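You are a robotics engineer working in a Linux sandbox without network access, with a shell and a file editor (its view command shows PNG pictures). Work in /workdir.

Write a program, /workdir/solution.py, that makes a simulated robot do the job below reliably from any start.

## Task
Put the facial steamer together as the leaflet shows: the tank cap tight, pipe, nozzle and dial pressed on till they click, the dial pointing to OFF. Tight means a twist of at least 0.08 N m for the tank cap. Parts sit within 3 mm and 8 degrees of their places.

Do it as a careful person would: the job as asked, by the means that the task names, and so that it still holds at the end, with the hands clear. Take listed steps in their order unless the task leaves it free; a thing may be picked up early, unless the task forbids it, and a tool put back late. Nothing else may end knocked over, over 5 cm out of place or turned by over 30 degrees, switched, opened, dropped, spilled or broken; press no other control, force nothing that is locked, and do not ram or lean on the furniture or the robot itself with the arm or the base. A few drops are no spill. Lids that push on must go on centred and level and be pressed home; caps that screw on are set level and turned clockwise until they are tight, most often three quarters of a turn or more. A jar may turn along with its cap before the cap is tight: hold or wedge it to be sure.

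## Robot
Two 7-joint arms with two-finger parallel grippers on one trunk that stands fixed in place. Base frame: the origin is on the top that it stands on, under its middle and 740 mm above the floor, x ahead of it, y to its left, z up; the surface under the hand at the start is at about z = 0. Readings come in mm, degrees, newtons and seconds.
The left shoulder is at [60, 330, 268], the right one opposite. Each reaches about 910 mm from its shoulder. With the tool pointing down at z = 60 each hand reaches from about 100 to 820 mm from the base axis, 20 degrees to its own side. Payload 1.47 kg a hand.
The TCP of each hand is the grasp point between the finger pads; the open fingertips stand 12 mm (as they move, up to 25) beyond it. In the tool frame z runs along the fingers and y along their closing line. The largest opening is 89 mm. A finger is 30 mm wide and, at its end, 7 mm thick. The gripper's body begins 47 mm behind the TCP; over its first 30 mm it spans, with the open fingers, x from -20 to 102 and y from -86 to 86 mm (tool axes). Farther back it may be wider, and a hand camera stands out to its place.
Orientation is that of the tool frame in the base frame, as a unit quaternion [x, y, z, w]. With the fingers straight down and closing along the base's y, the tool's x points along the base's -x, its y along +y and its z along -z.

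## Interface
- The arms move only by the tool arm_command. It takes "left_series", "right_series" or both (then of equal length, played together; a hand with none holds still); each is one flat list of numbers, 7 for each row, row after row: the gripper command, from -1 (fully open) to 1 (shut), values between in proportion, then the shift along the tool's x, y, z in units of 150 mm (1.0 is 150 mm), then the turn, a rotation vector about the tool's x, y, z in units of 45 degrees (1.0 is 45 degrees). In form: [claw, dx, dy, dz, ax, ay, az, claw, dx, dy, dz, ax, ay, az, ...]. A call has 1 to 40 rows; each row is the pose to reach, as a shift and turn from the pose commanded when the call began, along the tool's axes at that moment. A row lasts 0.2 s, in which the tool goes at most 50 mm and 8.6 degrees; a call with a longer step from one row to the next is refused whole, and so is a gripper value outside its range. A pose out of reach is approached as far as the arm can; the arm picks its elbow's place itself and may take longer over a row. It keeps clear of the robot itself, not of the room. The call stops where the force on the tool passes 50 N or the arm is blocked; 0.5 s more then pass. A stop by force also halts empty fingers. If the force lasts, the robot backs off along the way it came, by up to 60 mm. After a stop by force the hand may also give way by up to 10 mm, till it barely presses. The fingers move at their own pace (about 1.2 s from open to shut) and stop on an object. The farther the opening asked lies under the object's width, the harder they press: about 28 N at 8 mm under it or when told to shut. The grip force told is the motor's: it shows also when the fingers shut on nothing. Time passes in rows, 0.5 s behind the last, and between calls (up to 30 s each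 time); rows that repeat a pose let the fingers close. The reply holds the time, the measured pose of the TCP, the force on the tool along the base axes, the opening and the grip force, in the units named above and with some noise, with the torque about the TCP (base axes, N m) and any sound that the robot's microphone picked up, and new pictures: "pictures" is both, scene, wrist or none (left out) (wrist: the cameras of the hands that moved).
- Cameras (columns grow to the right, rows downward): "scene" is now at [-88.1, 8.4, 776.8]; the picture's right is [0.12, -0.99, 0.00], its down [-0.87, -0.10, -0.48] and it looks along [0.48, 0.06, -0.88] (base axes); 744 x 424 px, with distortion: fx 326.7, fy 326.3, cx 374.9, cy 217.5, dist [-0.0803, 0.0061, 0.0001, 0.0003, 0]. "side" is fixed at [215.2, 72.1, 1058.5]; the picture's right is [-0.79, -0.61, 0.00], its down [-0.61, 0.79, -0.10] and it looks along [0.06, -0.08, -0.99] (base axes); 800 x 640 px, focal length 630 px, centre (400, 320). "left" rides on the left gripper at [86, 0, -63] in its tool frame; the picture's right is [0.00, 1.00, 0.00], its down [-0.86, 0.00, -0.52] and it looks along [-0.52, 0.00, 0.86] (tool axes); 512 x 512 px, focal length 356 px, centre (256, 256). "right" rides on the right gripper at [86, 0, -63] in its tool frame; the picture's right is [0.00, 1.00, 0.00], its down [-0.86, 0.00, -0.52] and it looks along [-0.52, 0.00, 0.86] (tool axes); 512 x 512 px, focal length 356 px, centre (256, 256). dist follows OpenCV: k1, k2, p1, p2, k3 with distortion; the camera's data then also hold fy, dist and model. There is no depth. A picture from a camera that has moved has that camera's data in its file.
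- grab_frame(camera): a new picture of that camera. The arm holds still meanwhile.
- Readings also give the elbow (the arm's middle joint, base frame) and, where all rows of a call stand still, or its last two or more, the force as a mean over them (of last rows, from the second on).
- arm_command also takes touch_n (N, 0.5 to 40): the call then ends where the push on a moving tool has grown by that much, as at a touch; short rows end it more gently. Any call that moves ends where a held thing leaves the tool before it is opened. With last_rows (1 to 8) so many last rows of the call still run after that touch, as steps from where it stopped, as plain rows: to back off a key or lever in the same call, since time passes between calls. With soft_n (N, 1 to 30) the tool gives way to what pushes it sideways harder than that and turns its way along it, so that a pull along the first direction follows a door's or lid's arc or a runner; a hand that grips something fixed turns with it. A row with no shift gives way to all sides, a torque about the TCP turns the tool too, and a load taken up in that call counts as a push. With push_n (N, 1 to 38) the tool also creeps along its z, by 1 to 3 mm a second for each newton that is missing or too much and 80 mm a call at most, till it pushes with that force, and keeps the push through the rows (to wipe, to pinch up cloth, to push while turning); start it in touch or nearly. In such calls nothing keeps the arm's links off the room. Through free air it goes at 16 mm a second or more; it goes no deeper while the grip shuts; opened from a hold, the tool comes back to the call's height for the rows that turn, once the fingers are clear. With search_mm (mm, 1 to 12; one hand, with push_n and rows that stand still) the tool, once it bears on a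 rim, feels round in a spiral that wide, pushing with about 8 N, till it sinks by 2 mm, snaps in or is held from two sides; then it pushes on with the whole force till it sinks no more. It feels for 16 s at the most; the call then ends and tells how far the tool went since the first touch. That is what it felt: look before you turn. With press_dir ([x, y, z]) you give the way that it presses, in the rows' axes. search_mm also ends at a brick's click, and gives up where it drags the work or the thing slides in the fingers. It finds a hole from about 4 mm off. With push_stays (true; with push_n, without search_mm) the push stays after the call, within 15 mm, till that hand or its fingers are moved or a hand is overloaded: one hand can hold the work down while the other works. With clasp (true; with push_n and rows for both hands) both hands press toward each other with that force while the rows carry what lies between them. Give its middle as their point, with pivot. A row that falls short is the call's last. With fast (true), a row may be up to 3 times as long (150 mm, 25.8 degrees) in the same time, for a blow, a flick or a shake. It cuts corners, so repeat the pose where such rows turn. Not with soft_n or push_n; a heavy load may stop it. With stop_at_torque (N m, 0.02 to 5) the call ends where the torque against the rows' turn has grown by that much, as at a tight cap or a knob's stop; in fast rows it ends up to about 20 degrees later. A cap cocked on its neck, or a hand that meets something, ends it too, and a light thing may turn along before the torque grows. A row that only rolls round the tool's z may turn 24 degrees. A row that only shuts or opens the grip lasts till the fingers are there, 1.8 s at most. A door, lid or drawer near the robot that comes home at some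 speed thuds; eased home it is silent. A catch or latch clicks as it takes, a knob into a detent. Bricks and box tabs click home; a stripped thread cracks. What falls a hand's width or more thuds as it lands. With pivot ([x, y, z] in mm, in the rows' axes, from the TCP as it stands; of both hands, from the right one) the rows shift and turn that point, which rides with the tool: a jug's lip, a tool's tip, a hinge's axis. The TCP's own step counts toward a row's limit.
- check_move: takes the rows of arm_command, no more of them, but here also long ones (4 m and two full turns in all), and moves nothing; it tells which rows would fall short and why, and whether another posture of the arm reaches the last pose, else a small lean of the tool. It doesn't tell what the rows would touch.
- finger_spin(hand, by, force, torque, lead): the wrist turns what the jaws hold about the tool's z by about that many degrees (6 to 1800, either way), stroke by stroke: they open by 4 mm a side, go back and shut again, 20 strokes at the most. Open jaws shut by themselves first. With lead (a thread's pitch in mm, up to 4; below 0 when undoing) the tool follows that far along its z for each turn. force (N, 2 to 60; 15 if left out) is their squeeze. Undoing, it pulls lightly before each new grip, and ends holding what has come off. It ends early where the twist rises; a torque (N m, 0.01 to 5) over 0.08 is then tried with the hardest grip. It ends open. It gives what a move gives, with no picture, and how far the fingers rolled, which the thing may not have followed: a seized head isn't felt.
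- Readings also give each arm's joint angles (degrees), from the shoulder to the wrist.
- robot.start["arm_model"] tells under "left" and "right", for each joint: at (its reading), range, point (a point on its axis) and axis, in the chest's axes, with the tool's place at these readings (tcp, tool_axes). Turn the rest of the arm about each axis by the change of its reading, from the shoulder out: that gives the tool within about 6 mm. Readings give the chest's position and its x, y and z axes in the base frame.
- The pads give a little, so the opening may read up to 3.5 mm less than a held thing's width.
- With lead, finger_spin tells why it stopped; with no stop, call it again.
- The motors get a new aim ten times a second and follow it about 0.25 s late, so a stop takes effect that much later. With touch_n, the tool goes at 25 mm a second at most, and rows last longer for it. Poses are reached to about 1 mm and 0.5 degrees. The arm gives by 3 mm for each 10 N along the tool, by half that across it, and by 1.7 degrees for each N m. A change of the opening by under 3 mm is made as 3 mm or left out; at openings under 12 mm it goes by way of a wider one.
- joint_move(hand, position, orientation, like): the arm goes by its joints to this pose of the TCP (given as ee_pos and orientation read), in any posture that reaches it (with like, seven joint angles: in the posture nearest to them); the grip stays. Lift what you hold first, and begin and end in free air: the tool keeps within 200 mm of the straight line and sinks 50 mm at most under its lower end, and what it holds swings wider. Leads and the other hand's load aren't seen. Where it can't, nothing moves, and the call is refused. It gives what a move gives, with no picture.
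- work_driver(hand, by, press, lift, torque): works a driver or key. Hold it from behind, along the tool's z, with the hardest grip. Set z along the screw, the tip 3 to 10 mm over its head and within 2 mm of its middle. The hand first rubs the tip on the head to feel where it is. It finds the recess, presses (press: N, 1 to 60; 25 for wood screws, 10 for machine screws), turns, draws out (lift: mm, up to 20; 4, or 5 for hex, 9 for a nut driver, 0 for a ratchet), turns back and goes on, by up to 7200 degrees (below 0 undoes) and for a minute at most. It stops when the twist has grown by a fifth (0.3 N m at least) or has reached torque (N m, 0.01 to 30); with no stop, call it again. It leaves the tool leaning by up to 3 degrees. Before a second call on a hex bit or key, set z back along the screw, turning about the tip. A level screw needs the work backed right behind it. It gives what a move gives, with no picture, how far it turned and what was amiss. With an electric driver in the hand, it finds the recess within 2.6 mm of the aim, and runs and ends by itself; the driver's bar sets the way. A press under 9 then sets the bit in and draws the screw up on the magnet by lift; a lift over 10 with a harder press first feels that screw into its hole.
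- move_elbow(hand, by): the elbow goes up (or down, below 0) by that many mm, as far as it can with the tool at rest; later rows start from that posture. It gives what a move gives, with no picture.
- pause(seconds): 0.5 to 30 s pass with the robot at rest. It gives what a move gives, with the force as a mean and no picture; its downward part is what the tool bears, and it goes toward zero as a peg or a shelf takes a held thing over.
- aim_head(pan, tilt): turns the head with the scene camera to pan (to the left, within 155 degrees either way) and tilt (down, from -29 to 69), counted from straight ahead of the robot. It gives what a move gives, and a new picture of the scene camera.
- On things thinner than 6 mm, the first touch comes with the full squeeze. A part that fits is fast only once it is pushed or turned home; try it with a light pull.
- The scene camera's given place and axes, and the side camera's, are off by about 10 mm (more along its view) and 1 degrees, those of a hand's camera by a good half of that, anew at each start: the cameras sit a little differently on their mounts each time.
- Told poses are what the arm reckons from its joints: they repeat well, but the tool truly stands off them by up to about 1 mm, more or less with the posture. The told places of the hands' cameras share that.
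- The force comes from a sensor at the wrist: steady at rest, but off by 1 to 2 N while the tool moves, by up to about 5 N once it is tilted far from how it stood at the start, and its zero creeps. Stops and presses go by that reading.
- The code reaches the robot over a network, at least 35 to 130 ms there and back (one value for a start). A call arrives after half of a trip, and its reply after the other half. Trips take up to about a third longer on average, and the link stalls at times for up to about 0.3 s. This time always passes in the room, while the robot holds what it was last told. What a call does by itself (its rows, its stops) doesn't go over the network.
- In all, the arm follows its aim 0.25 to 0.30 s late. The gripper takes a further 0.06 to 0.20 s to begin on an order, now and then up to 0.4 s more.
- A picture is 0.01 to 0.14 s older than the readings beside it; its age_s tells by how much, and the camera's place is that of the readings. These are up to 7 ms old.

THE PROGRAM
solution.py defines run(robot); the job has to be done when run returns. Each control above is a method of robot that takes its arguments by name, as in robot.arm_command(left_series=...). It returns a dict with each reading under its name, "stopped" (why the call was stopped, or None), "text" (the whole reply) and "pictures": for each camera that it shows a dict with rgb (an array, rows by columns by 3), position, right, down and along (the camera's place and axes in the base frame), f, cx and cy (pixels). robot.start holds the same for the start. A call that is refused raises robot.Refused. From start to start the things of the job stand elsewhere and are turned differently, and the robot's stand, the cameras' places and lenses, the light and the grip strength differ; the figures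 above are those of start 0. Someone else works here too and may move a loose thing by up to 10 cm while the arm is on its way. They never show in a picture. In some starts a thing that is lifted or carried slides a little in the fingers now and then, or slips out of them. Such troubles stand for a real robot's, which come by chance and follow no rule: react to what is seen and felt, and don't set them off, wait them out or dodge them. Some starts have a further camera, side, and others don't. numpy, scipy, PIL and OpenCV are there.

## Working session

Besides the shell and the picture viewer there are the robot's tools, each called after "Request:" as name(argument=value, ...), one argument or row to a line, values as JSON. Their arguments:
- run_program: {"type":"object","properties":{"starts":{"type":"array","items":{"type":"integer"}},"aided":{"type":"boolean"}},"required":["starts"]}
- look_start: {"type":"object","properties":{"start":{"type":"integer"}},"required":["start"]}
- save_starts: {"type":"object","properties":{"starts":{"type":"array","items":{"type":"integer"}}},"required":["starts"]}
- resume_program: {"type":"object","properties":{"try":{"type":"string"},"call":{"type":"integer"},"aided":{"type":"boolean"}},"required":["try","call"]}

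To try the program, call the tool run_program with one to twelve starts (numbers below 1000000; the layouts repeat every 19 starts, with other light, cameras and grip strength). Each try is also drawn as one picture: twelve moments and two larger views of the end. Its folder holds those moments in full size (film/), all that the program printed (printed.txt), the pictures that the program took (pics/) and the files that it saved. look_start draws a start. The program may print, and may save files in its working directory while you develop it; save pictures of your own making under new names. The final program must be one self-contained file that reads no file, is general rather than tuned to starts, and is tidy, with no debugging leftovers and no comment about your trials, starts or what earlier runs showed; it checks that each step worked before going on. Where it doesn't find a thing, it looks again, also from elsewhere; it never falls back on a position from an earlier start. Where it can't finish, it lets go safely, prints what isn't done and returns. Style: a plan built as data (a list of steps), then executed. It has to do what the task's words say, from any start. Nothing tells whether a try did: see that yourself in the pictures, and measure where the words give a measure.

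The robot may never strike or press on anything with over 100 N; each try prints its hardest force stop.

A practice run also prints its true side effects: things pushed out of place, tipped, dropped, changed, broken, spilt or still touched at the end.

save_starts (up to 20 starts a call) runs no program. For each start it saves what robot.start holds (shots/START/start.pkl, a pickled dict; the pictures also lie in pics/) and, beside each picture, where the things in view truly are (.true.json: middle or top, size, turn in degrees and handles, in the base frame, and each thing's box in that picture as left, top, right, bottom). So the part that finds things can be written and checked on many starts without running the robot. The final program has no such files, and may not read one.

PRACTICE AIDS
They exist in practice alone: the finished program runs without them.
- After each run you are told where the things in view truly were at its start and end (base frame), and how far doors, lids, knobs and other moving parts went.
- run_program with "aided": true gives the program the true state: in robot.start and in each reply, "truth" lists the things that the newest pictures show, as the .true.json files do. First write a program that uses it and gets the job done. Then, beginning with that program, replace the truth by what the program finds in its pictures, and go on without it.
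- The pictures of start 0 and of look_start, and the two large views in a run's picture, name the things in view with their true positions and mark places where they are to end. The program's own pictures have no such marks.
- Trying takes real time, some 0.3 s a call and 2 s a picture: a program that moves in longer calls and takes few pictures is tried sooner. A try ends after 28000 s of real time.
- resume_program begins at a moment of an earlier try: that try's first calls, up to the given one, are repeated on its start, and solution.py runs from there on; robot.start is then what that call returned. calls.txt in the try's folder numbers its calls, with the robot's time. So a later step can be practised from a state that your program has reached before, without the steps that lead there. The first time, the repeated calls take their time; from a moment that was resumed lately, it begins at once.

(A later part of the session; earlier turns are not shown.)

```bash
cd /workdir && cat src/a_geom.py src/b_things.py
```

```text
"""Puts the facial steamer together as its leaflet shows.

The hand cameras find each thing by comparing its edges with a model of it, and touch tells when a part is home.
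PLAN, at the end, lists the steps.
"""

import math
from contextlib import suppress
from copy import copy
from dataclasses import dataclass
from functools import cache, cached_property
from itertools import compress, islice, product

import cv2
import numpy as np
from scipy.ndimage import map_coordinates
from scipy.optimize import least_squares
from scipy.spatial.transform import Rotation


# ----------------------------------------------------------------------------
# Poses: 4 x 4 matrices, in mm and degrees
# ----------------------------------------------------------------------------

ORIGIN = np.eye(4)
UP = np.array([0.0, 0.0, 1.0])
LEVEL = np.array([1.0, 1.0, 0.0])


def pose(shift=(0, 0, 0), turn=(0, 0, 0)):
    """The pose with this shift and this rotation vector."""
    matrix = np.eye(4)
    matrix[:3, :3] = Rotation.from_rotvec(np.array(turn, float), degrees=True).as_matrix()
    matrix[:3, 3] = shift
    return matrix


def upright(x, y, z, yaw=0.0):
    return pose((x, y, z), (0, 0, yaw))


def spun(yaw):
    return pose(turn=(0, 0, yaw))


def tipped(angle):
    return pose(turn=(0, angle, 0))


def inverse(matrix):
    return np.linalg.inv(matrix)


def apply(matrix, points):
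    return np.asarray(points, float) @ matrix[:3, :3].T + matrix[:3, 3]


def shifted(matrix, shift):
    """The pose moved along the base axes."""
    return pose(shift) @ matrix


def raised(matrix, rise):
    return shifted(matrix, UP * rise)


def turn_of(matrix):
    return Rotation.from_matrix(matrix[:3, :3]).as_rotvec(degrees=True)


def bearing(vector):
    return math.degrees(math.atan2(vector[1], vector[0]))


def heading(angle):
    return np.array([math.cos(math.radians(angle)), math.sin(math.radians(angle)), 0.0])


def wrap(angle):
    return (angle + 180.0) % 360.0 - 180.0


def tilt_of(matrix):
    """How far the pose's z axis leans from straight up."""
    return math.degrees(math.acos(np.clip(matrix[2, 2], -1, 1)))


def stands(matrix):
    return tilt_of(matrix) < 20


def lies(matrix):
    return 20 <= tilt_of(matrix) < 160


def angle_between(a, b):
    return float(np.linalg.norm(turn_of(inverse(a) @ b)))


def span(a, b):
    """The level distance between two points."""
    return math.hypot(a[0] - b[0], a[1] - b[1])


def gap(a, b):
    """The level distance between two poses."""
    return span(a[:, 3], b[:, 3])


def alike(a, b, shift, turn=360.0):
    return np.linalg.norm((a - b)[:3, 3]) < shift and angle_between(a, b) < turn


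def distance(points, start, end):
    """How near the points come to a line between two ends."""
    line = np.subtract(end, start)
    share = np.clip((points - start) @ line / (line @ line), 0, 1)
    return float(np.linalg.norm(points - start - share[:, None] * line, axis=1).min())


def segment(start, end, spacing):
    """Evenly spread points between two points, with the direction at each."""
    length = np.linalg.norm(end - start)
    count = max(1, round(length / spacing))
    share = (np.arange(count)[:, None] + 0.5) / count
    return start + share * (end - start), np.tile((end - start) / length, (count, 1))


def circle(radius, height, spacing):
    """Evenly spread points round a level circle, with the direction at each."""
    angle = np.linspace(0, 2 * math.pi, max(12, round(2 * math.pi * radius / spacing)), endpoint=False)
    cos, sin = np.cos(angle), np.sin(angle)
    return np.c_[radius * cos, radius * sin, np.full(len(angle), height)], np.c_[-sin, cos, 0 * cos]


def patch(centre, reach, step):
    """A grid of spots on the table round a point."""
    side = step * np.arange(-(reach // step), reach // step + 1)
    offsets = np.stack(np.meshgrid(side, side, 0.0), axis=-1).reshape(-1, 3)
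    return offsets[np.linalg.norm(offsets, axis=1) <= reach] + (*centre[:2], 0)


# ----------------------------------------------------------------------------
# Solids. A model, or a scene, is a list of solids, each with its pose.
# ----------------------------------------------------------------------------

class Turned:
    """A solid of revolution about its z axis, from a list of (radius, height) corners.

    trust tells how well its edges in a picture agree with these measures; a smooth one shows only its silhouette.
    """

    def __init__(self, corners, tint, trust=1.0, smooth=False):
        self.corners, self.tint, self.trust, self.smooth = np.array(corners, float), tint, trust, smooth

    def hit(self, eye, rays):
        """For each ray, the depth of the first face that it meets."""
        (r0, z0), (r1, z1) = self.corners[:-1].T, self.corners[1:].T
        flat = z0 == z1
        rise = np.where(flat, 1.0, z1 - z0)
        slope = (r1 - r0) / rise
        dx, dy, dz = (rays[:, [k]] for k in range(3))
        start, growth = r0 + slope * (eye[2] - z0), slope * dz
        a = dx * dx + dy * dy - growth * growth
        b = eye[0] * dx + eye[1] * dy - start * growth
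        c = eye[0] ** 2 + eye[1] ** 2 - start * start
        with np.errstate(invalid="ignore", divide="ignore"):
            root = np.sqrt(b * b - a * c)
            depth = np.full(a.shape, np.inf)
            for t in ((-b - root) / a, (-b + root) / a):
                share = (eye[2] + t * dz - z0) / rise
                depth = np.where((share >= 0) & (share <= 1) & (t > 0) & (t < depth), t, depth)
            t = (z0 - eye[2]) / dz
            radius = np.hypot(eye[0] + t * dx, eye[1] + t * dy)
            on_ring = (radius >= np.minimum(r0, r1)) & (radius <= np.maximum(r0, r1)) & (t > 0)
        return np.where(flat, np.where(on_ring, t, np.inf), depth).min(axis=1)

    def lines(self, eye, spacing):
        """Points and directions along the rims and along the flanks as seen from the eye."""
        pieces = [circle(radius, height, spacing) for radius, height in self.corners if radius > 0]
        for (r0, z0), (r1, z1) in zip(self.corners, self.corners[1:]):
            if z0 == z1:
                continue
            cosine = (r0 + (r1 - r0) / (z1 - z0) * (eye[2] - z0)) / max(math.hypot(*eye[:2]), 1e-6)
            if abs(cosine) < 1:
                for sign in (-1, 1):
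                    out = heading(bearing(eye) + sign * math.degrees(math.acos(cosine)))
                    pieces.append(segment(out * r0 + UP * z0, out * r1 + UP * z1, spacing))
        return map(np.vstack, zip(*pieces))

    def skin(self, spacing):
        """Points spread over the faces."""
        profile = [segment(a, b, spacing)[0] for a, b in zip(self.corners, self.corners[1:])]
        return np.vstack([circle(*corner, spacing)[0] for corner in np.vstack([self.corners, *profile])])


class Box:
    """A block between two opposite corners."""
    smooth = False

    def __init__(self, low, high, tint="", trust=0.0):
        self.low, self.high = np.minimum(low, high).astype(float), np.maximum(low, high).astype(float)
        self.tint, self.trust = tint, trust

    def hit(self, eye, rays):
        with np.errstate(invalid="ignore", divide="ignore"):
            t0, t1 = (self.low - eye) / rays, (self.high - eye) / rays
        near, far = np.minimum(t0, t1).max(axis=1), np.maximum(t0, t1).min(axis=1)
        return np.where((near <= far) & (near > 0), near, np.inf)

    def lines(self, eye, spacing):
        corners = [np.where(np.array([k & 1, k & 2, k & 4]) > 0, self.high, self.low) for k in range(8)]
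        pieces = [segment(corners[k], corners[k | bit], spacing)
                  for k in range(8) for bit in (1, 2, 4) if not k & bit]
        return map(np.vstack, zip(*pieces))

    def skin(self, spacing):
        axes = [np.linspace(a, b, math.ceil((b - a) / spacing) + 1) for a, b in zip(self.low, self.high)]
        points = np.stack(np.meshgrid(*axes), axis=-1).reshape(-1, 3)
        return points[((points == self.low) | (points == self.high)).any(axis=1)]

    def contains(self, points):
        return self.outside(points) < 0

    def outside(self, points):
        """How far each point is beyond the face that it is farthest beyond; below zero inside."""
        return np.maximum(self.low - points, points - self.high).max(axis=1)


def turned(corners, tint, place=ORIGIN, **looks):
    return [(Turned(corners, tint, **looks), place)]


def block(low, high, **looks):
    return [(Box(low, high, **looks), ORIGIN)]


def placed(model, where):
    return [(solid, where @ place) for solid, place in model]


def skin_of(model, spacing):
    return np.vstack([apply(place, solid.skin(spacing)) for solid, place in model])


def cast(scene, eye, rays):
    """For each ray, the depth and the tint of what it meets first in the scene."""
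    depth, tint = np.full(len(rays), np.inf), np.full(len(rays), "", dtype="U8")
    for solid, where in scene:
        back = inverse(where)
        found = solid.hit(apply(back, eye), rays @ back[:3, :3].T)
        nearer = found < depth
        depth[nearer], tint[nearer] = found[nearer], solid.tint
    return depth, tint


class Relief:
    """The heights of a scene, to tell how much room a hand has on its way down."""
    CELL, MARGINS, SKY = 2.0, 6, 1e5
    CORNER, CELLS = np.array([-200.0, -900.0]), np.array([500, 900])

    def __init__(self, scene):
        heights = np.zeros(self.CELLS, np.float32)
        for solid, where in scene:
            covered = self.cells(apply(where, solid.skin(10)))
            window = np.mgrid[tuple(map(slice, covered.min(axis=0) - 1, covered.max(axis=0) + 2))].reshape(2, -1)
            eye = np.r_[where[:2, 3], self.SKY]
            rays = np.c_[(self.CORNER + self.CELL * window.T - eye[:2]) / self.SKY, -np.ones(window.shape[1])]
            np.maximum.at(heights, tuple(window), self.SKY - cast([(solid, where)], eye, rays)[0])
        self.widened = [cv2.dilate(heights, cv2.getStructuringElement(cv2.MORPH_ELLIPSE, (2 * k + 3,) * 2))
                        for k in range(self.MARGINS)]

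    def cells(self, points):
        return np.clip(np.round((points[:, :2] - self.CORNER) / self.CELL), 1, self.CELLS - 2).astype(int)

    def room(self, points):
        """How far the points could stray sideways and still be above everything."""
        cells = tuple(self.cells(points).T)
        return self.CELL * sum((points[:, 2] > heights[cells] + 1).all() for heights in self.widened)


# ----------------------------------------------------------------------------
# The things of the job. Each has its origin under its middle, on its own axis.
# ----------------------------------------------------------------------------

@dataclass(frozen=True, eq=False)
class Thing:
    name: str
    model: list
    radius: float           # of the circle round its footprint
    height: float
    period: float = 0.0     # the turn after which it looks the same; 0 for a round thing
    grain: float = 1.5      # how finely a picture has to be scanned for it
    width: float = 0.0      # between the fingers
    flank: tuple = ()       # the heights between which it is that wide
    grip: float = 0.0       # the height of the fingertips on it when it is set on
    yaws: tuple = tuple(range(0, 360, 15))  # of the hand on it
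    hollow: float = 0.0     # the opening with which the fingertips press on its top
    falls: tuple = ((90, 0), (180, 0))      # tilt and roll of the ways it can rest after a fall, on its side first
    reversible: bool = False                # whether its ends are alike

    @cached_property
    def skin(self):
        return skin_of(self.model, 3.0)

    @property
    def tints(self):
        return {solid.tint for solid, _ in self.model}

    @property
    def middle(self):
        return UP * self.height / 2

    def top(self, where):
        return apply(where, self.skin)[:, 2].max()

    def upended(self, where):
        return where @ pose(2 * self.middle, (180, 0, 0))

    def resting(self, tilt=0.0, roll=0.0):
        """Its pose on a floor at height zero, with its middle over the origin."""
        rest = tipped(tilt) @ pose(-self.middle, (0, 0, roll))
        return raised(rest, -apply(rest, self.skin)[:, 2].min())


def ring(outer, inner, low, high, tint, at, bevel=2.0):
    return turned([(outer, low), (outer, high), (inner + bevel, high), (inner, high - bevel), (inner, low)],
                  tint, pose(at))


def peg(radius, height, tint):
    return turned([(0, 0), (radius - 1, 0), (radius, 1), (radius, height - 1), (radius - 1, height), (0, height)], tint)


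TRAY_FLOOR = 4.0
DECK = 45.0
WELL, SOCKET, SHAFT = (-42, 22, 0), (44, 22, 0), (0, -37, 0)

TRAY = Thing("tray", block((-119, -89, 2), (119, 89, 13), tint="grey", trust=0.2), 150, 14, period=180, grain=8)
TRAY_SOLIDS = block((-120, -90, 0), (120, 90, TRAY_FLOOR)) + [wall for side in (-1, 1) for wall in (
    block((-120, side * 85, 0), (120, side * 90, 14)) + block((side * 115, -90, 0), (side * 120, 90, 14)))]
BODY = Thing("body",
             block((-85, -62.5, 0), (85, 62.5, DECK), tint="white", trust=0.1)
             + ring(31.5, 26.4, DECK, 63, "pink", WELL)
             + ring(11.5, 8.3, DECK, 53, "dark", WELL, bevel=1.5)
             + ring(21, 15.3, DECK, 62, "pink", SOCKET)
             + turned([(3, DECK), (3, 56), (0, 56)], "white", pose(SHAFT), trust=0.3),
             106, 63, period=360, grain=3)
LEAFLET = Thing("leaflet", placed(block((-210, 0, 0), (210, 2, 297), tint="white", trust=0.1),
                                  pose((0, -92, 0), (-27, 0, 0))), 230, 265, period=360, grain=10)
FILTER = Thing("filter", peg(8, 30, "dark"),
               8, 30, width=16, flank=(2, 28), grip=19.5, falls=((90, 0),), reversible=True)
TANK = Thing("tank",
             turned([(12, 0), (26, 0), (26, 76), (14, 85), (14, 96.8), (13, 98), (0, 98)], "blue"),
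             26, 98, grain=2, width=52, flank=(5, 72), grip=50, falls=((90, 0),))
CAP = Thing("cap",
            turned([(0, 14), (14.5, 14), (14.5, 0), (18, 0), (18, 16), (17, 17), (0, 17)], "white"),
            18, 17, width=36, flank=(1, 16), grip=5.5)
PIPE = Thing("pipe",
             turned([(10, 0), (15, 0), (15, 99), (14, 100), (11.5, 100), (10, 98.5), (10, 0)], "white")
             + turned([(15, 82), (20, 82), (20, 86), (15, 86)], "pink"),
             20, 100, grain=2, width=30, flank=(5, 78), grip=87, hollow=14, falls=((86.5, 0), (180, 0)))
BASKET = Thing("basket",
               turned([(0, 0), (8.8, 0), (9.8, 1), (9.8, 18.2), (14.5, 18.2), (14.5, 28), (7.6, 28), (6, 26.4), (6, 3),
                       (0, 3)], "green"),
               14.5, 28, width=29, flank=(18, 28), grip=19.5, falls=((75, 0), (180, 0)))
WICK = Thing("wick", peg(5.8, 37, "yellow"),
             6, 37, width=12, flank=(2, 35), grip=26.5, falls=((90, 0),), reversible=True)
NOZZLE = Thing("nozzle",
               turned([(15.3, 0), (20, 0), (20, 50.3), (18.5, 56.5), (14.1, 62), (7.5, 65.5), (0, 66.5)], "pink",
                      smooth=True)
               + turned([(10.9, 0), (14.6, 34.8), (0, 34.8)], "pink", pose((0, 0, 47.5), (68, 0, 0))),
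               20, 66, period=360, grain=2, width=40, flank=(2, 50), grip=25, yaws=(90, 270),
               falls=((90, 10), (90, 170)))
DIAL = Thing("dial",
             turned([(0, 11), (3.3, 11), (3.3, 0), (12, 0), (12, 16), (11, 17), (0, 17)], "pink"),
             12, 17, width=24, flank=(1, 16), grip=3, yaws=tuple(np.arange(0, 360, 7.5)))
PARTS = [TANK, NOZZLE, PIPE, BASKET, DIAL, WICK, FILTER, CAP]  # the most telling looks first


LEANS = (0, -8, 8, -15, 15, -22, 22, -30, 30, -38, 38, -46, 46, -54, 54)
STROKE = 125.0  # the wrist's angle at either end of a stroke on the cap


@dataclass(frozen=True)
class Seat:
    """Where a part belongs on the body."""
    spot: tuple
    foot: float             # the height of its underside when it is home
    mouth: float            # the height at which it begins to enter
    onto: tuple = ()        # the parts that it goes on, in or over
    push: float = 8.0       # the push with which it is set on
    clicks: bool = False
    aimed: bool = False     # whether it has to point the way that the body does
    leans: tuple = LEANS    # those that the hand may have when it sets the part on
    wrist: float = 0.0      # the angle that the wrist had best have then

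    def pose(self, foot=None):
        return upright(*self.spot[:2], self.foot if foot is None else foot)


SEATS = {
    FILTER: Seat(WELL, 45, 53, push=14),
    TANK: Seat(WELL, 45, 63, (FILTER,)),
    CAP: Seat(WELL, 130, 143, (TANK,), leans=(0,), wrist=STROKE),
    PIPE: Seat(SOCKET, 45, 62, clicks=True),
    BASKET: Seat(SOCKET, 127, 145, (PIPE,)),
    WICK: Seat(SOCKET, 130, 155, (PIPE, BASKET)),
    NOZZLE: Seat(SOCKET, 131, 145, (PIPE, BASKET, WICK), push=14, clicks=True, aimed=True),
    DIAL: Seat(SHAFT, 45, 54, clicks=True, aimed=True),
}


# ----------------------------------------------------------------------------
# The gripper, in the tool frame, and its poses on a part, in the part's frame.
# A hand that leans by more than zero has its camera on the upper side.
# ----------------------------------------------------------------------------

FULL_OPENING = 88.8
FINGER_ROOM = 13.0          # how much wider than a part the fingers open to take it
TIGHT_ROOM = 4.0            # or to take it out of a corner
RELEASE = 9.0               # or to let it go
SQUEEZE = 10.0              # how much narrower than a part they are told to shut
PAD_HALF_WIDTH, PAD_LENGTH = 15.0, 30.0
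HAND_BODY = (block((-27, -52, -44), (27, 52, -80))
             + block((-38, -54, -80), (38, 54, -200))
             + block((-56, -18, -82), (-38, 18, -118))
             + block((-50, -50, -200), (50, 50, -295))
             + block((70, -24, -56), (108, 24, -100))
             + block((38, -15, -95), (100, 15, -130)))


def fingertip(opening):
    """How far the fingertips stand beyond the TCP."""
    return float(np.interp(opening, (0, 12, 24, 36, 52, 70, 89), (24.4, 25.3, 25.2, 24.6, 22.7, 18.5, 12.3)))


def lowest_fingertip(tool, opening):
    """The height of the fingertips' lower end with the tool at this pose."""
    return apply(tool, [(side * PAD_HALF_WIDTH, 0, fingertip(opening)) for side in (-1, 1)])[:, 2].min()


def fingers(opening):
    tip, inner, half = fingertip(opening), opening / 2, PAD_HALF_WIDTH
    return [box for side in (-1, 1) for box in (
        block((-half, side * inner, tip), (half, side * (inner + 7), tip - 12))
        + block((-half, side * inner, tip - 12), (half, side * (inner + 13), tip - 55))
        + block((-11, side * (inner + 5), tip - 30), (11, side * (inner + 30), tip - 55))
        + block((-11, side * inner, tip - 55), (11, side * (0.7 * inner + 54), tip - 100)))]


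@cache
def hand_skin(opening):
    return np.vstack([skin_of(fingers(opening), 4.0), skin_of(HAND_BODY, 9.0)])


def touching(height, yaw, lean, opening, aside):
    """The lower end of the fingertips at this height, and this far to the side of the part's axis."""
    side = 1 if lean >= 0 else -1
    return (spun(yaw) @ pose((side * aside, 0, height)) @ tipped(180 + lean)
            @ pose((side * PAD_HALF_WIDTH, 0, -fingertip(opening))))


def straddling(height, yaw, lean, opening):
    """The pads on either side of the axis. The more the hand leans, the nearer the axis is to their corner."""
    aside = min(PAD_HALF_WIDTH, 3 / max(abs(math.tan(math.radians(lean))), 0.01))
    return touching(height, yaw, lean, opening, aside)


def gripping(part, yaw, lean):
    """The grip with which a part is set on."""
    return straddling(part.grip, yaw, lean, part.width)


def pressing(part, yaw, lean):
    """The fingertips on the middle of a part's top."""
    return touching(part.height, yaw, lean, part.hollow, 1.5 if lean else PAD_HALF_WIDTH)


def fits(part, grip):
    """Whether no more of a part than its flank is in the hand's way."""
    skin = apply(inverse(grip), part.skin)
    return not any(box.contains(skin).any() for box, _ in fingers(part.width + 2) + HAND_BODY)


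def purchase(part, grip):
    """The length of a part's flank that lies between the pads."""
    tip = fingertip(part.width)
    pads = Box((-PAD_HALF_WIDTH, -1, tip), (PAD_HALF_WIDTH, 1, tip - PAD_LENGTH))
    return int(pads.contains(apply(inverse(grip), UP * np.arange(*part.flank)[:, None])).sum())


def off_floor(grip, opening, rest, clearance):
    """The grip, drawn back so far that the fingertips clear the floor on which the part has this rest."""
    return inverse(rest) @ raised(rest @ grip, max(clearance - lowest_fingertip(rest @ grip, opening), 0))
```

```bash
cd /workdir && cat src/c_vision.py src/e_bench.py
```

```text
# ----------------------------------------------------------------------------
# Seeing: a thing's edges are projected into a picture and compared with it
# ----------------------------------------------------------------------------

CHANNELS = np.array([(0.33, 0.33, 0.33), (1.5, -2.1, 0.6), (0.3, 0.9, -1.2)], np.float32)  # light, red, yellow
HUES = {"yellow": (0, 0, 1), "green": (0, -1, 0), "blue": (0, -0.5, -0.85), "pink": (0, 1, 0),
        "dark": (-1, 0, 0), "grey": (0, 0, -1)}     # how the channels differ from those of what is round it
SHADES = {"yellow": (0.09, 0.94), "green": (-0.86, 0.29), "blue": (-0.22, -0.52), "pink": (0.47, 0.08),
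          "dark": (0, 0), "white": (0, 0)}          # red and yellow as shares of the light
CLEAR_EDGE = 0.035  # the change per pixel, as a share of the brightness
NOISE_FLOOR = 100   # the least brightness that counts, in units of the picture's noise
SHADE = 0.9         # of the picture's usual brightness; below it, a dark thing may be lighter than what is round it
DIRECTIONS = 16
SCAN_POINTS = 70


def told_camera(picture):
    camera = np.eye(4)
    camera[:3, :3] = Rotation.from_matrix(np.c_[picture["right"], picture["down"], picture["along"]]).as_matrix()
    camera[:3, 3] = picture["position"]
    return camera


class View:
    """A picture without distortion or colour cast, the pose of its camera, and the scene of the hand that bears it."""

    def __init__(self, picture, camera, white=1.0, own=()):
        self.camera, self.eye, self.own = camera, camera[:3, 3], list(own)
        self.focal = np.array([picture["f"], picture.get("fy", picture["f"])])
        self.centre = np.array([picture["cx"], picture["cy"]]) - 0.5
        rgb = (np.asarray(picture["rgb"]) / white).astype(np.float32)
        if "dist" in picture:
            lens = np.eye(3)
            lens[:2] = np.c_[np.diag(self.focal), self.centre]
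            rgb = cv2.undistort(rgb, lens, np.asarray(picture["dist"], float))
        self.colours = cv2.GaussianBlur(rgb @ CHANNELS.T, (0, 0), 0.6)
        self.size = np.array(rgb.shape[1::-1])
        red = self.colours[..., 1]
        self.shade = SHADE * float(np.median(self.colours[..., 0]))
        self.noise = float(np.median(np.abs(red - cv2.GaussianBlur(red, (0, 0), 1.5))))

    def depth(self, points):
        return (points - self.eye) @ self.camera[:3, 2]

    def scale(self, point):
        """The size of a pixel at this point."""
        return max(float(self.depth(point)), 60.0) / self.focal[0]

    def project(self, points):
        local = (points - self.eye) @ self.camera[:3, :3]
        return local[..., :2] / np.maximum(local[..., 2:], 1.0) * self.focal + self.centre

    def rays(self, pixels):
        return np.c_[(pixels - self.centre) / self.focal, np.ones(len(pixels))] @ self.camera[:3, :3].T

    def shows(self, pixels, margin=4):
        return ((pixels >= margin) & (pixels < self.size - margin)).all(axis=-1)

    def sample(self, pixels):
        at = [pixels[..., 1], pixels[..., 0]]
        return np.stack([map_coordinates(self.colours[..., k], at, order=1, mode="nearest") for k in range(3)], -1)

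    def colour(self, points):
        """The usual colour in each group of points."""
        return np.median(self.sample(self.project(points)), axis=-2)

    def tinted(self, points, tints):
        """Whether each group of points has one of these tints."""
        colour = self.colour(points)
        shade = colour[..., 1:] / (colour[..., :1] + 5)
        return np.any([np.linalg.norm(shade - SHADES[tint], axis=-1) < 0.25 + 0.35 * math.hypot(*SHADES[tint])
                       for tint in tints], axis=0)


@dataclass
class Outline:
    """The edges of a thing that a view should show."""
    points: np.ndarray      # in the thing's frame
    normals: np.ndarray     # in the picture, away from the side that has the hue
    hues: np.ndarray        # the colour that falls off along the normal; zero where it is not known
    rim: np.ndarray         # whether the edge parts two solids, or one from the background
    trust: np.ndarray
    shown: float            # the share of its edges that are neither hidden nor outside the picture


def outline(view, model, where, others=(), spacing=4.0):
    """The outline of a model at a pose, behind the other things of a scene, with a point every few pixels."""
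    scene, step = placed(model, where), spacing * view.scale(where[:3, 3])
    others = [item for item in others if all(item[0] is not solid for solid, _ in model)]
    pieces = []
    for solid, frame in scene:
        along, direction = solid.lines(apply(inverse(frame), view.eye), step)
        pieces.append((apply(frame, along), apply(frame, along + 0.1 * direction),
                       np.full(len(along), solid.trust), np.full(len(along), solid.smooth)))
    points, ahead, trust, smooth = map(np.concatenate, zip(*pieces))
    pixels, depth = view.project(points), view.depth(points)
    normals = (view.project(ahead) - pixels)[:, ::-1] * (1, -1)
    normals /= np.linalg.norm(normals, axis=1, keepdims=True) + 1e-9
    depths, tints = (found.reshape(3, -1) for found in
                     cast(scene, view.eye, view.rays(np.vstack([pixels, pixels - normals, pixels + normals]))))
    rim, hues, flip = tints[1] != tints[2], np.zeros((len(points), 3)), np.zeros(len(points), bool)
    facing = (depths[0] > depth - 1.0) & (rim | ~smooth)
    keep = facing & view.shows(pixels) & (cast(others, view.eye, view.rays(pixels))[0] > depth - 1.0)
    for tint, hue in reversed(HUES.items()):
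        tinted = rim & (tints[1:] == tint).any(axis=0)
        hues[tinted], flip[tinted] = hue, tints[2, tinted] == tint
    normals[flip] *= -1
    return Outline(apply(inverse(where), points[keep]), normals[keep], hues[keep], rim[keep], trust[keep],
                   keep.sum() / max(facing.sum(), 1))


def edge_strength(fall, hues):
    """How strongly a fall of colour across an edge speaks for it."""
    plain = np.linalg.norm(fall, axis=-1)
    return np.where(hues.any(axis=-1), np.maximum(0.15 * plain + (fall * hues).sum(axis=-1), 0), plain)


def find_edges(view, shape, where, reach):
    """For each point of an outline, how far along its normal the picture has an edge, and how clear it is."""
    pixels = view.project(apply(where, shape.points))
    steps = np.arange(-reach - 1.5, reach + 1.6, 0.5)
    across = pixels[:, None] + steps[:, None] * shape.normals[:, None]
    along = shape.normals[:, None, ::-1] * (1, -1)
    profile = sum(view.sample(across + shift * along) for shift in (-1.2, 0, 1.2)) / 3
    light = np.maximum(profile[..., :1].mean(axis=1, keepdims=True) + 20, NOISE_FLOOR * view.noise)
    fall = (profile[:, :-4] - profile[:, 4:]) / (2 * light)
    beyond = profile[:, -3:].mean(axis=1, keepdims=True)
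    fall[..., 1:] -= fall[..., :1] * beyond[..., 1:] / (beyond[..., :1] + 5)  # a shadow changes no hue
    hues = shape.hues[:, None].copy()
    hues[..., 0] *= profile[..., 0].max(axis=1, keepdims=True) > view.shade
    strength = edge_strength(fall, hues)
    before, middle, after = strength[:, :-2], strength[:, 1:-1], strength[:, 2:]
    peaks = np.where((middle >= before) & (middle > after), middle, 0)
    pick = np.arange(len(pixels)), (peaks * np.exp(-(steps[3:-3] / reach) ** 2)).argmax(axis=1)
    bend = np.minimum(before[pick] - 2 * middle[pick] + after[pick], -1e-9)
    offsets = steps[3:-3][pick[1]] + np.clip(0.25 * (before[pick] - after[pick]) / bend, -0.25, 0.25)
    return offsets, np.tanh(peaks[pick] / CLEAR_EDGE) ** 2


class Match:
    """The edges that one view shows of a thing, as lines on which the points of its outline should lie."""

    def __init__(self, view, model, where, others=(), reach=3.0):
        self.view, self.shape = view, outline(view, model, where, [*others, *view.own])
        offsets, clearness = find_edges(view, self.shape, where, reach)
        self.lines = self.across(where) + offsets
        self.counts = self.shape.trust * np.where(self.shape.rim, 1.0, 0.5)
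        self.weights = clearness * self.counts
        self.hits = clearness * (np.abs(offsets) < 0.7 + 0.3 / self.shape.trust / view.scale(where[:3, 3]))

    def across(self, where):
        return (self.view.project(apply(where, self.shape.points)) * self.shape.normals).sum(axis=1)

    def misfit(self, where, scatter):
        """Residuals in units of their scatter, with the far ones played down."""
        error = (self.across(where) - self.lines) / scatter
        return np.sqrt(self.weights * np.log1p(error ** 2)) * np.sign(error)

    def clearness(self):
        """The share of the outline that has a clear edge anywhere within reach."""
        return float(self.weights.sum() / (self.counts.sum() + 1e-6))

    def support(self):
        """The share of the outline, and of its rim above all, that has a clear edge close by."""
        counts = self.shape.trust * np.where(self.shape.rim, 1.0, 0.15)
        return float(counts @ self.hits / (counts.sum() + 1e-6))

    def evidence(self):
        """Grows with each edge that is found and falls with each that is not; tells look-alikes apart."""
        return float(self.shape.trust @ (self.hits - 0.4))


@dataclass
class Sighting:
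    pose: np.ndarray
    support: float
    shown: float
    evidence: float


def nudged(where, change):
    """The pose after a shift and a turn about its origin, both along the base axes."""
    return pose(where[:3, 3] + change[:3], change[3:]) @ pose(-where[:3, 3]) @ where


def refine(views, model, guess, others, slack, reach=4.0, axes=ORIGIN):
    """The pose near guess that fits the views best; slack tells how unsure it is along and about each of the axes."""
    slack = np.array(slack, float)
    spread = (np.kron(np.eye(2), axes[:3, :3]) * slack)[:, slack > 0]
    change, where = np.zeros(spread.shape[1]), guess

    def residuals(trial, matches, scatter):
        moved = nudged(guess, spread @ trial)
        return np.concatenate([match.misfit(moved, scatter) for match in matches] + [trial])

    for pixels in (reach, reach, (reach + 2) / 2, 2.0):
        matches = [Match(view, model, where, others, pixels) for view in views]
        change = least_squares(residuals, change, args=(matches, pixels / 4), max_nfev=8).x
        where = nudged(guess, spread @ change)
    matches = [Match(view, model, where, others) for view in views]
    shown = np.array([match.shape.shown for match in matches])
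    support = shown @ [match.support() for match in matches] / (shown.sum() + 1e-6)
    return Sighting(where, float(support), float(shown.max()), sum(match.evidence() for match in matches))


class EdgeMaps:
    """A shrunken picture's answer to edges of each direction and hue that lie within a pixel of each place."""

    def __init__(self, view, shrink):
        self.view, self.shrink = view, shrink
        small = cv2.resize(view.colours, None, fx=1 / shrink, fy=1 / shrink, interpolation=cv2.INTER_AREA)
        light = np.maximum(small[..., :1], 0) + 20
        relative = np.dstack([np.log(light), small[..., 1:] / light])
        self.slopes = [cv2.Sobel(relative, cv2.CV_32F, *order, scale=1 / 8) for order in ((1, 0), (0, 1))]
        self.telling = np.ones_like(small)
        self.telling[..., 0] = cv2.dilate(small[..., 0], np.ones((3, 3))) > view.shade
        self.maps = {}

    def answer(self, hue, direction):
        if (hue, direction) not in self.maps:
            cos, sin, _ = heading(direction * 360 / DIRECTIONS).astype(np.float32)
            (x, y), colour = self.slopes, self.telling * np.array(hue, np.float32)
            along = sin * x - cos * y
            strength = (edge_strength(-cos * x - sin * y, colour)
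                        - (edge_strength(along, colour) + edge_strength(-along, colour)) / 2)
            answer = cv2.dilate(np.tanh(np.maximum(strength, 0) / (2 * CLEAR_EDGE)), np.ones((3, 3)))
            self.maps[hue, direction] = np.pad(answer, 1)
        return self.maps[hue, direction]

    def score(self, shape, rest, spots):
        """The mean answer to a sample of the outline's points, with the thing on each of the spots."""
        counts = np.cumsum(np.sqrt(shape.trust) * np.where(shape.rim, 1.0, 0.3))
        sample = np.searchsorted(counts, (np.arange(SCAN_POINTS) + 0.5) / SCAN_POINTS * counts[-1])
        limit = np.array(self.slopes[0].shape[1::-1]) + 1
        pixels = self.view.project(apply(rest, shape.points[sample])[:, None] + spots)
        cells = np.clip((pixels + 0.5) / self.shrink + 1, 0, limit).astype(int)
        total = sum(self.answer(tuple(hue), round(bearing(normal) * DIRECTIONS / 360) % DIRECTIONS)[at[:, 1], at[:, 0]]
                    for at, normal, hue in zip(cells, shape.normals[sample], shape.hues[sample]))
        return total / SCAN_POINTS * shape.shown


def turns(rest, sweep, step, arm):
    """A rest turned through a sweep of yaws, so finely that a point at arm's length moves by little over a step."""
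    count = max(1, math.ceil(sweep / math.degrees(1.5 * step / arm)))
    return [spun(sweep * ((k + 0.5) / count - 0.5)) @ rest for k in range(count)]


def scan(view, thing, rests, spots, step, count=3):
    """The few likeliest poses of a thing that has one of the rests on one of the spots."""
    spots = spots[view.shows(view.project(spots)) & (view.depth(spots) > 60)]
    if not len(spots):
        return []
    scale = view.scale(np.median(spots, axis=0))
    maps = EdgeMaps(view, max(1.0, step / scale / 2))
    spacing = max(3.0, (thing.radius + thing.height / 3) / scale / 6)
    tiles = np.unique(spots[:, :2] // (0.3 * scale * view.focal[0]), axis=0, return_inverse=True)[1].ravel()
    scores = np.zeros((len(rests), len(spots)))
    for tile, (row, rest) in product(range(tiles.max() + 1), enumerate(rests)):
        members = tiles == tile
        shape = outline(view, thing.model, shifted(rest, spots[members].mean(axis=0)), spacing=spacing)
        if shape.shown > 0.4:
            scores[row, members] = maps.score(shape, rest, spots[members])
    found = []
    while len(found) < count and scores.max() > 0.25:
        row, column = np.unravel_index(scores.argmax(), scores.shape)
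        found.append(shifted(rests[row], spots[column]))
        similar = [alike(rests[row], rest, math.inf, 40) for rest in rests]
        scores[np.ix_(similar, np.linalg.norm(spots - spots[column], axis=1) < 4 * step)] = 0
    return found


def solve_mount(shots, mount):
    """Where a camera sits on its wrist, from views of the body at rest.

    Each shot holds a view, the wrist's pose and the body's pose as that view alone gave it.
    Returns the mount, the body's pose and the least support that any view gives them.
    """
    spread = np.array([8, 8, 8, 0.8, 0.8, 0.8, 50, 50, 20])
    views, wrists, poses = zip(*shots)
    last = poses[-1]

    def unpack(change):
        x, y, yaw = (change * spread)[6:]
        return (mount @ pose(*(change * spread)[:6].reshape(2, 3)),
                upright(last[0, 3] + x, last[1, 3] + y, 0, bearing(last[:, 0]) + yaw))

    def seen_as(change):
        seat, body = unpack(change)
        return [view.camera @ inverse(wrist @ seat) @ body for view, wrist in zip(views, wrists)]

    def residuals(change, matches, scatter):
        return np.concatenate([m.misfit(where, scatter) for m, where in zip(matches, seen_as(change))] + [change])

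    change = np.zeros(len(spread))
    for pixels, scatter in ((3, 8.0), (4, 1.0), (2, 0.5), (2, 0.4)):
        matches = [Match(view, BODY.model, where, reach=pixels) for view, where in zip(views, poses)]
        change = least_squares(residuals, change, args=(matches, scatter), max_nfev=15).x
        poses = seen_as(change)
    return (*unpack(change), min(Match(view, BODY.model, where).support() for view, where in zip(views, poses)))


def read_mark(view, dial):
    """The dial's pose, turned so that the dark line on its top lies along its -x; None if the line is not plain."""
    top = dial @ pose(UP * DIAL.height)
    rim = apply(top, circle(DIAL.radius - 2, 0, 4)[0])
    rays = rim - view.eye
    steep = -rays[:, 2] > 0.5 * np.linalg.norm(rays, axis=1)
    if not (steep & view.shows(view.project(rim)) & (cast(view.own, view.eye, rays)[0] > 0.99)).all():
        return None

    def levels(frame, points):
        return np.log(np.maximum(view.sample(view.project(apply(frame, points))) @ (1.0, 0.4, 0.0), 0) + 10)

    angles, radii, offsets = np.arange(0, 360, 2.0), np.arange(2.5, 9.6, 0.5), np.arange(-3, 3.1, 0.25)
    round_top = levels(top, [[-heading(angle) * radius for radius in radii[3:]] for angle in angles]).mean(axis=1)
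    dip = np.minimum(np.roll(round_top, 14), np.roll(round_top, -14)) - round_top
    if dip.max() < 0.12:
        return None
    yaw = angles[dip.argmax()]
    strip = levels(top @ spun(yaw), [[(-radius, -offset, 0) for offset in offsets] for radius in radii])
    dark = np.linspace(strip[:, 0], strip[:, -1], len(offsets)).T - strip
    weights = np.maximum(dark - dark.max(axis=1, keepdims=True) / 3, 1e-6)
    slope = np.polyfit(radii, weights @ offsets / weights.sum(axis=1), 1)[0]
    return dial @ spun(yaw + math.degrees(math.atan(slope)))


# ----------------------------------------------------------------------------
# The bench: what is known of the things on it, and how the hands get about
# ----------------------------------------------------------------------------

LOOKOUT = 295.0         # the greatest height of the TCP
HEAD_STAND = [((0, 0, 0), (0, 0, 40), 66), ((-20, 0, 100), (55, 0, 100), 40), ((-22, 0, 0), (-22, 0, 800), 45)]
FEET = [foot for x, y, radius in ((60, 330, 80), (60, -330, 80), (0, 0, 66))  # of the arms and of the head's stand
        for foot in turned([(radius, 0), (radius, 40), (0, 40)], "", pose((x, y, 0)))]
WORKSPACE = ((-500, -750, -1000), (380, 620, 1000))     # the hands stay in it; from where the body first stood
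HAND_HULL = skin_of(HAND_BODY + fingers(40), 35.0)


class Bench:
    def __init__(self, robot):
        self.robot = robot
        self.hands = [Hand(robot, side) for side in ("left", "right")]
        self.hand = self.hands[0]   # the one at work; the other is parked
        self.body = None
        self.stood = None           # the body's pose before a hand moved it
        self.leaflet = None
        self.workspace = None
        self.trays = []
        self.loose = {}             # part: its pose in the base frame
        self.mounted = {}           # part: its pose in the body's frame
        self.home = set()           # the mounted parts that were felt to be home

    # What stands where

    def assembly(self, parts):
        """The model of these mounted parts, in the body's frame."""
        return [item for part in parts for item in placed(part.model, self.mounted[part])]

    def scene(self, *without):
        steamer = BODY.model + self.assembly(part for part in self.mounted if part not in without)
        scene = FEET + placed(LEAFLET.model, self.leaflet) + ([] if BODY in without else placed(steamer, self.body))
        scene += [item for tray in self.trays for item in placed(TRAY_SOLIDS, tray)]
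        return scene + [item for part, where in self.loose.items() if part not in without
                        for item in placed(part.model, where)]

    def top(self, parts):
        return max((self.mounted[part][2, 3] + part.height for part in parts), default=0.0)

    def grounded(self, spots):
        """The spots, each at the height of what is under it."""
        for tray in self.trays:
            spots[(np.abs(apply(inverse(tray), spots)[:, :2]) < (118, 88)).all(axis=1), 2] = TRAY_FLOOR
        on_body = apply(inverse(self.body), spots)[:, :2]
        spots[(np.abs(on_body) < (85, 62)).all(axis=1), 2] = DECK
        spots[np.linalg.norm(on_body - WELL[:2], axis=1) < TANK.radius, 2] = SEATS[FILTER].mouth
        return spots

    def in_seat(self, part, where):
        """Whether a part has entered its seat, where it may hold on so that the body would follow if it were lifted."""
        seat = SEATS[part]
        return stands(where) and span(where[:, 3], apply(self.body, seat.spot)) < 6 and where[2, 3] < seat.mouth

    def occupied(self, part, where):
        """Whether something else is known to be where a part would be at this pose."""
        middle = apply(where, part.middle)
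        others = [(apply(place, other.middle), 0.7 * (part.radius + other.radius))
                  for other, place in self.loose.items() if other is not part]
        eye = middle + UP * 1000
        buried = cast(FEET + placed(BODY.model, self.body), eye, apply(where, part.skin) - eye)[0] < 0.998
        return (any(span(middle, spot) < radius for spot, radius in others) or self.in_seat(part, part.upended(where))
                or (buried.mean() > 0.1 and not self.in_seat(part, where)))

    def missing(self):
        held = self.hand.load and self.hand.load.part
        return [part for part in PARTS if part not in (*self.loose, *self.mounted, held)]

    # Getting about

    def leeway(self, tool):
        """How far the hand at work would be from the rest of the robot, the leaflet and the workspace's bounds."""
        points = apply(tool, HAND_HULL)
        other = self.hands[self.hand is self.hands[0]]
        limbs = [*HEAD_STAND, (self.hand.base, self.hand.base + UP * SHOULDER_HEIGHT, 55)]
        limbs += [(start, end, radius + 30) for start, end, radius in other.limbs()]
        (board, where), = placed(LEAFLET.model, self.leaflet)
        return min(board.outside(apply(inverse(where), points)).min() - 35, -self.workspace.outside(points).max(),
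                   *(distance(points, start, end) - radius for start, end, radius in limbs))

    def above(self, tool):
        """The pose over this one at which the hand and its load clear all parts."""
        clear = max(TRAY_FLOOR + PIPE.height, self.top(self.mounted) + 8) + 20 + self.hand.hang()
        return raised(tool, max(min(clear, LOOKOUT) - tool[2, 3], 0))

    def can_reach(self, goal):
        """Whether the hand at work gets to a pose by way of the heights."""
        hand = self.hand
        stops = self.above(hand.tool), self.above(goal), goal
        least = min(self.leeway(hand.tool) - 5, 0)
        return all(self.leeway(tool) > least for tool in hand.path(stops)) and hand.reaches(hand.path(stops, 4))

    def fly(self, goal):
        """Up, across, and no farther down than is clear of all parts."""
        self.hand.rise(self.above(self.hand.tool)[2, 3])
        self.hand.move(self.above(goal))

    def park(self, hand):
        """Takes a hand high up and well to its side of the body, ahead of its own base."""
        aside = 0 if self.body is None else 400 + (self.body[1, 3] - hand.base[1]) * hand.outward
        angle = math.degrees(math.asin(np.clip(aside / 320, 0.05, 0.85)))
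        spot = hand.from_polar(angle * hand.outward, 320, LOOKOUT)
        if not alike(spot, hand.tool, 30, 10):
            hand.move(raised(hand.tool, LOOKOUT - hand.tool[2, 3]), within=12)
            hand.opening = 40.0
            hand.move(spot)

    def hands_for(self, *points):
        """Sets each hand to work in turn that sees truly and is near enough to all points, the nearest first."""
        able = [self.hand] if self.hand.load else [hand for hand in self.hands if hand.calibrated]
        ways = {hand: np.array([span(point, hand.base) for point in points]) for hand in able}
        for hand in sorted(able, key=lambda hand: (ways[hand] ** 4).sum()):
            if ways[hand].max() < 620:
                yield self.use(hand)

    def use(self, hand):
        if hand is not self.hand:
            self.park(self.hand)
            self.hand = hand
            hand.rest(0.5)
        if hand.twisted() and not hand.load:
            with suppress(Trouble):
                self.park(hand)
            if hand.tool[2, 3] > LOOKOUT - 30:
                with suppress(self.robot.Refused):
                    hand.untwist()
        return hand

    def overlook(self, point, height, wrist=0.0):
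        """A view of a point, from as near this height and wrist angle as can be; None if no hand gets there."""
        for hand in self.hands_for(point):
            lengthened = hand_skin(FULL_OPENING) + (0, 0, hand.hang() - 10)
            approach, scene, options = Approach(self, lengthened, wrist), self.scene(), []
            for z, angle in product(np.arange(height, LOOKOUT + 1, 30), range(-160, 161, 20)):
                tool = hand.overlooking(point, z, angle)
                eye = apply(tool, CAMERA)
                hidden = cast(scene, eye, np.array([point - eye]))[0][0] < 0.85
                options.append(((z - height) / 25 + 8 * hidden + ((angle - wrist) / 50) ** 2, tool))
            goal = approach.cheapest(options)
            if goal is not None:
                hand.opening = hand.opening if hand.load else 70.0
                self.fly(goal)
                if hand.tool[2, 3] > goal[2, 3] + 5:
                    hand.lower(goal)
                return hand.look()
        return None


class Approach:
    """Rates poses of the hand at work among the things round it."""

    def __init__(self, bench, skin, wrist=0.0, without=()):
        self.bench, self.hand, self.skin, self.wrist = bench, bench.hand, skin, wrist
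        self.relief = Relief(bench.scene(*without))
        self.reached = {}

    def cost(self, tool):
        wrist, stretch = self.hand.wrist_angle(tool), self.hand.stretch(tool)
        if abs(wrist) > WRIST_LIMIT or not FOLDED < stretch < STRETCHED:
            return math.inf
        room = self.relief.room(apply(tool, self.skin))
        leeway = room and self.bench.leeway(tool)
        if leeway <= 0:
            return math.inf
        blind = self.relief.room(apply(tool, segment(CAMERA, np.array([40.0, 0, -15]), 4)[0])) < 10
        blocked = sum(span(wrist_of(tool), place) < 40 for place in self.hand.blocked)
        return (60 / room + 4 * blind + 10 * blocked + 0.2 * (180 - tilt_of(tool)) + ((wrist - self.wrist) / 80) ** 2
                + (max(50 - leeway, 0) / 25) ** 2 + (max(135 - stretch, 0) / 15) ** 2)

    def in_reach(self, tool):
        key = tuple(np.round(tool, 2).ravel())
        if key not in self.reached:
            self.reached[key] = self.bench.can_reach(tool)
        return self.reached[key]

    def cheapest(self, options, tries=30):
        """Of poses, each with a cost of its own, the one in reach that costs least in all; None if there is none."""
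        rated = [(own + self.cost(tool), tool) for own, tool in options]
        return next((tool for tool in ranked(rated, tries) if self.in_reach(tool)), None)


def ranked(options, count):
    """The cheapest of options that come each behind its cost."""
    return [option for cost, option in sorted(options, key=lambda item: item[0])[:count] if cost < math.inf]
```

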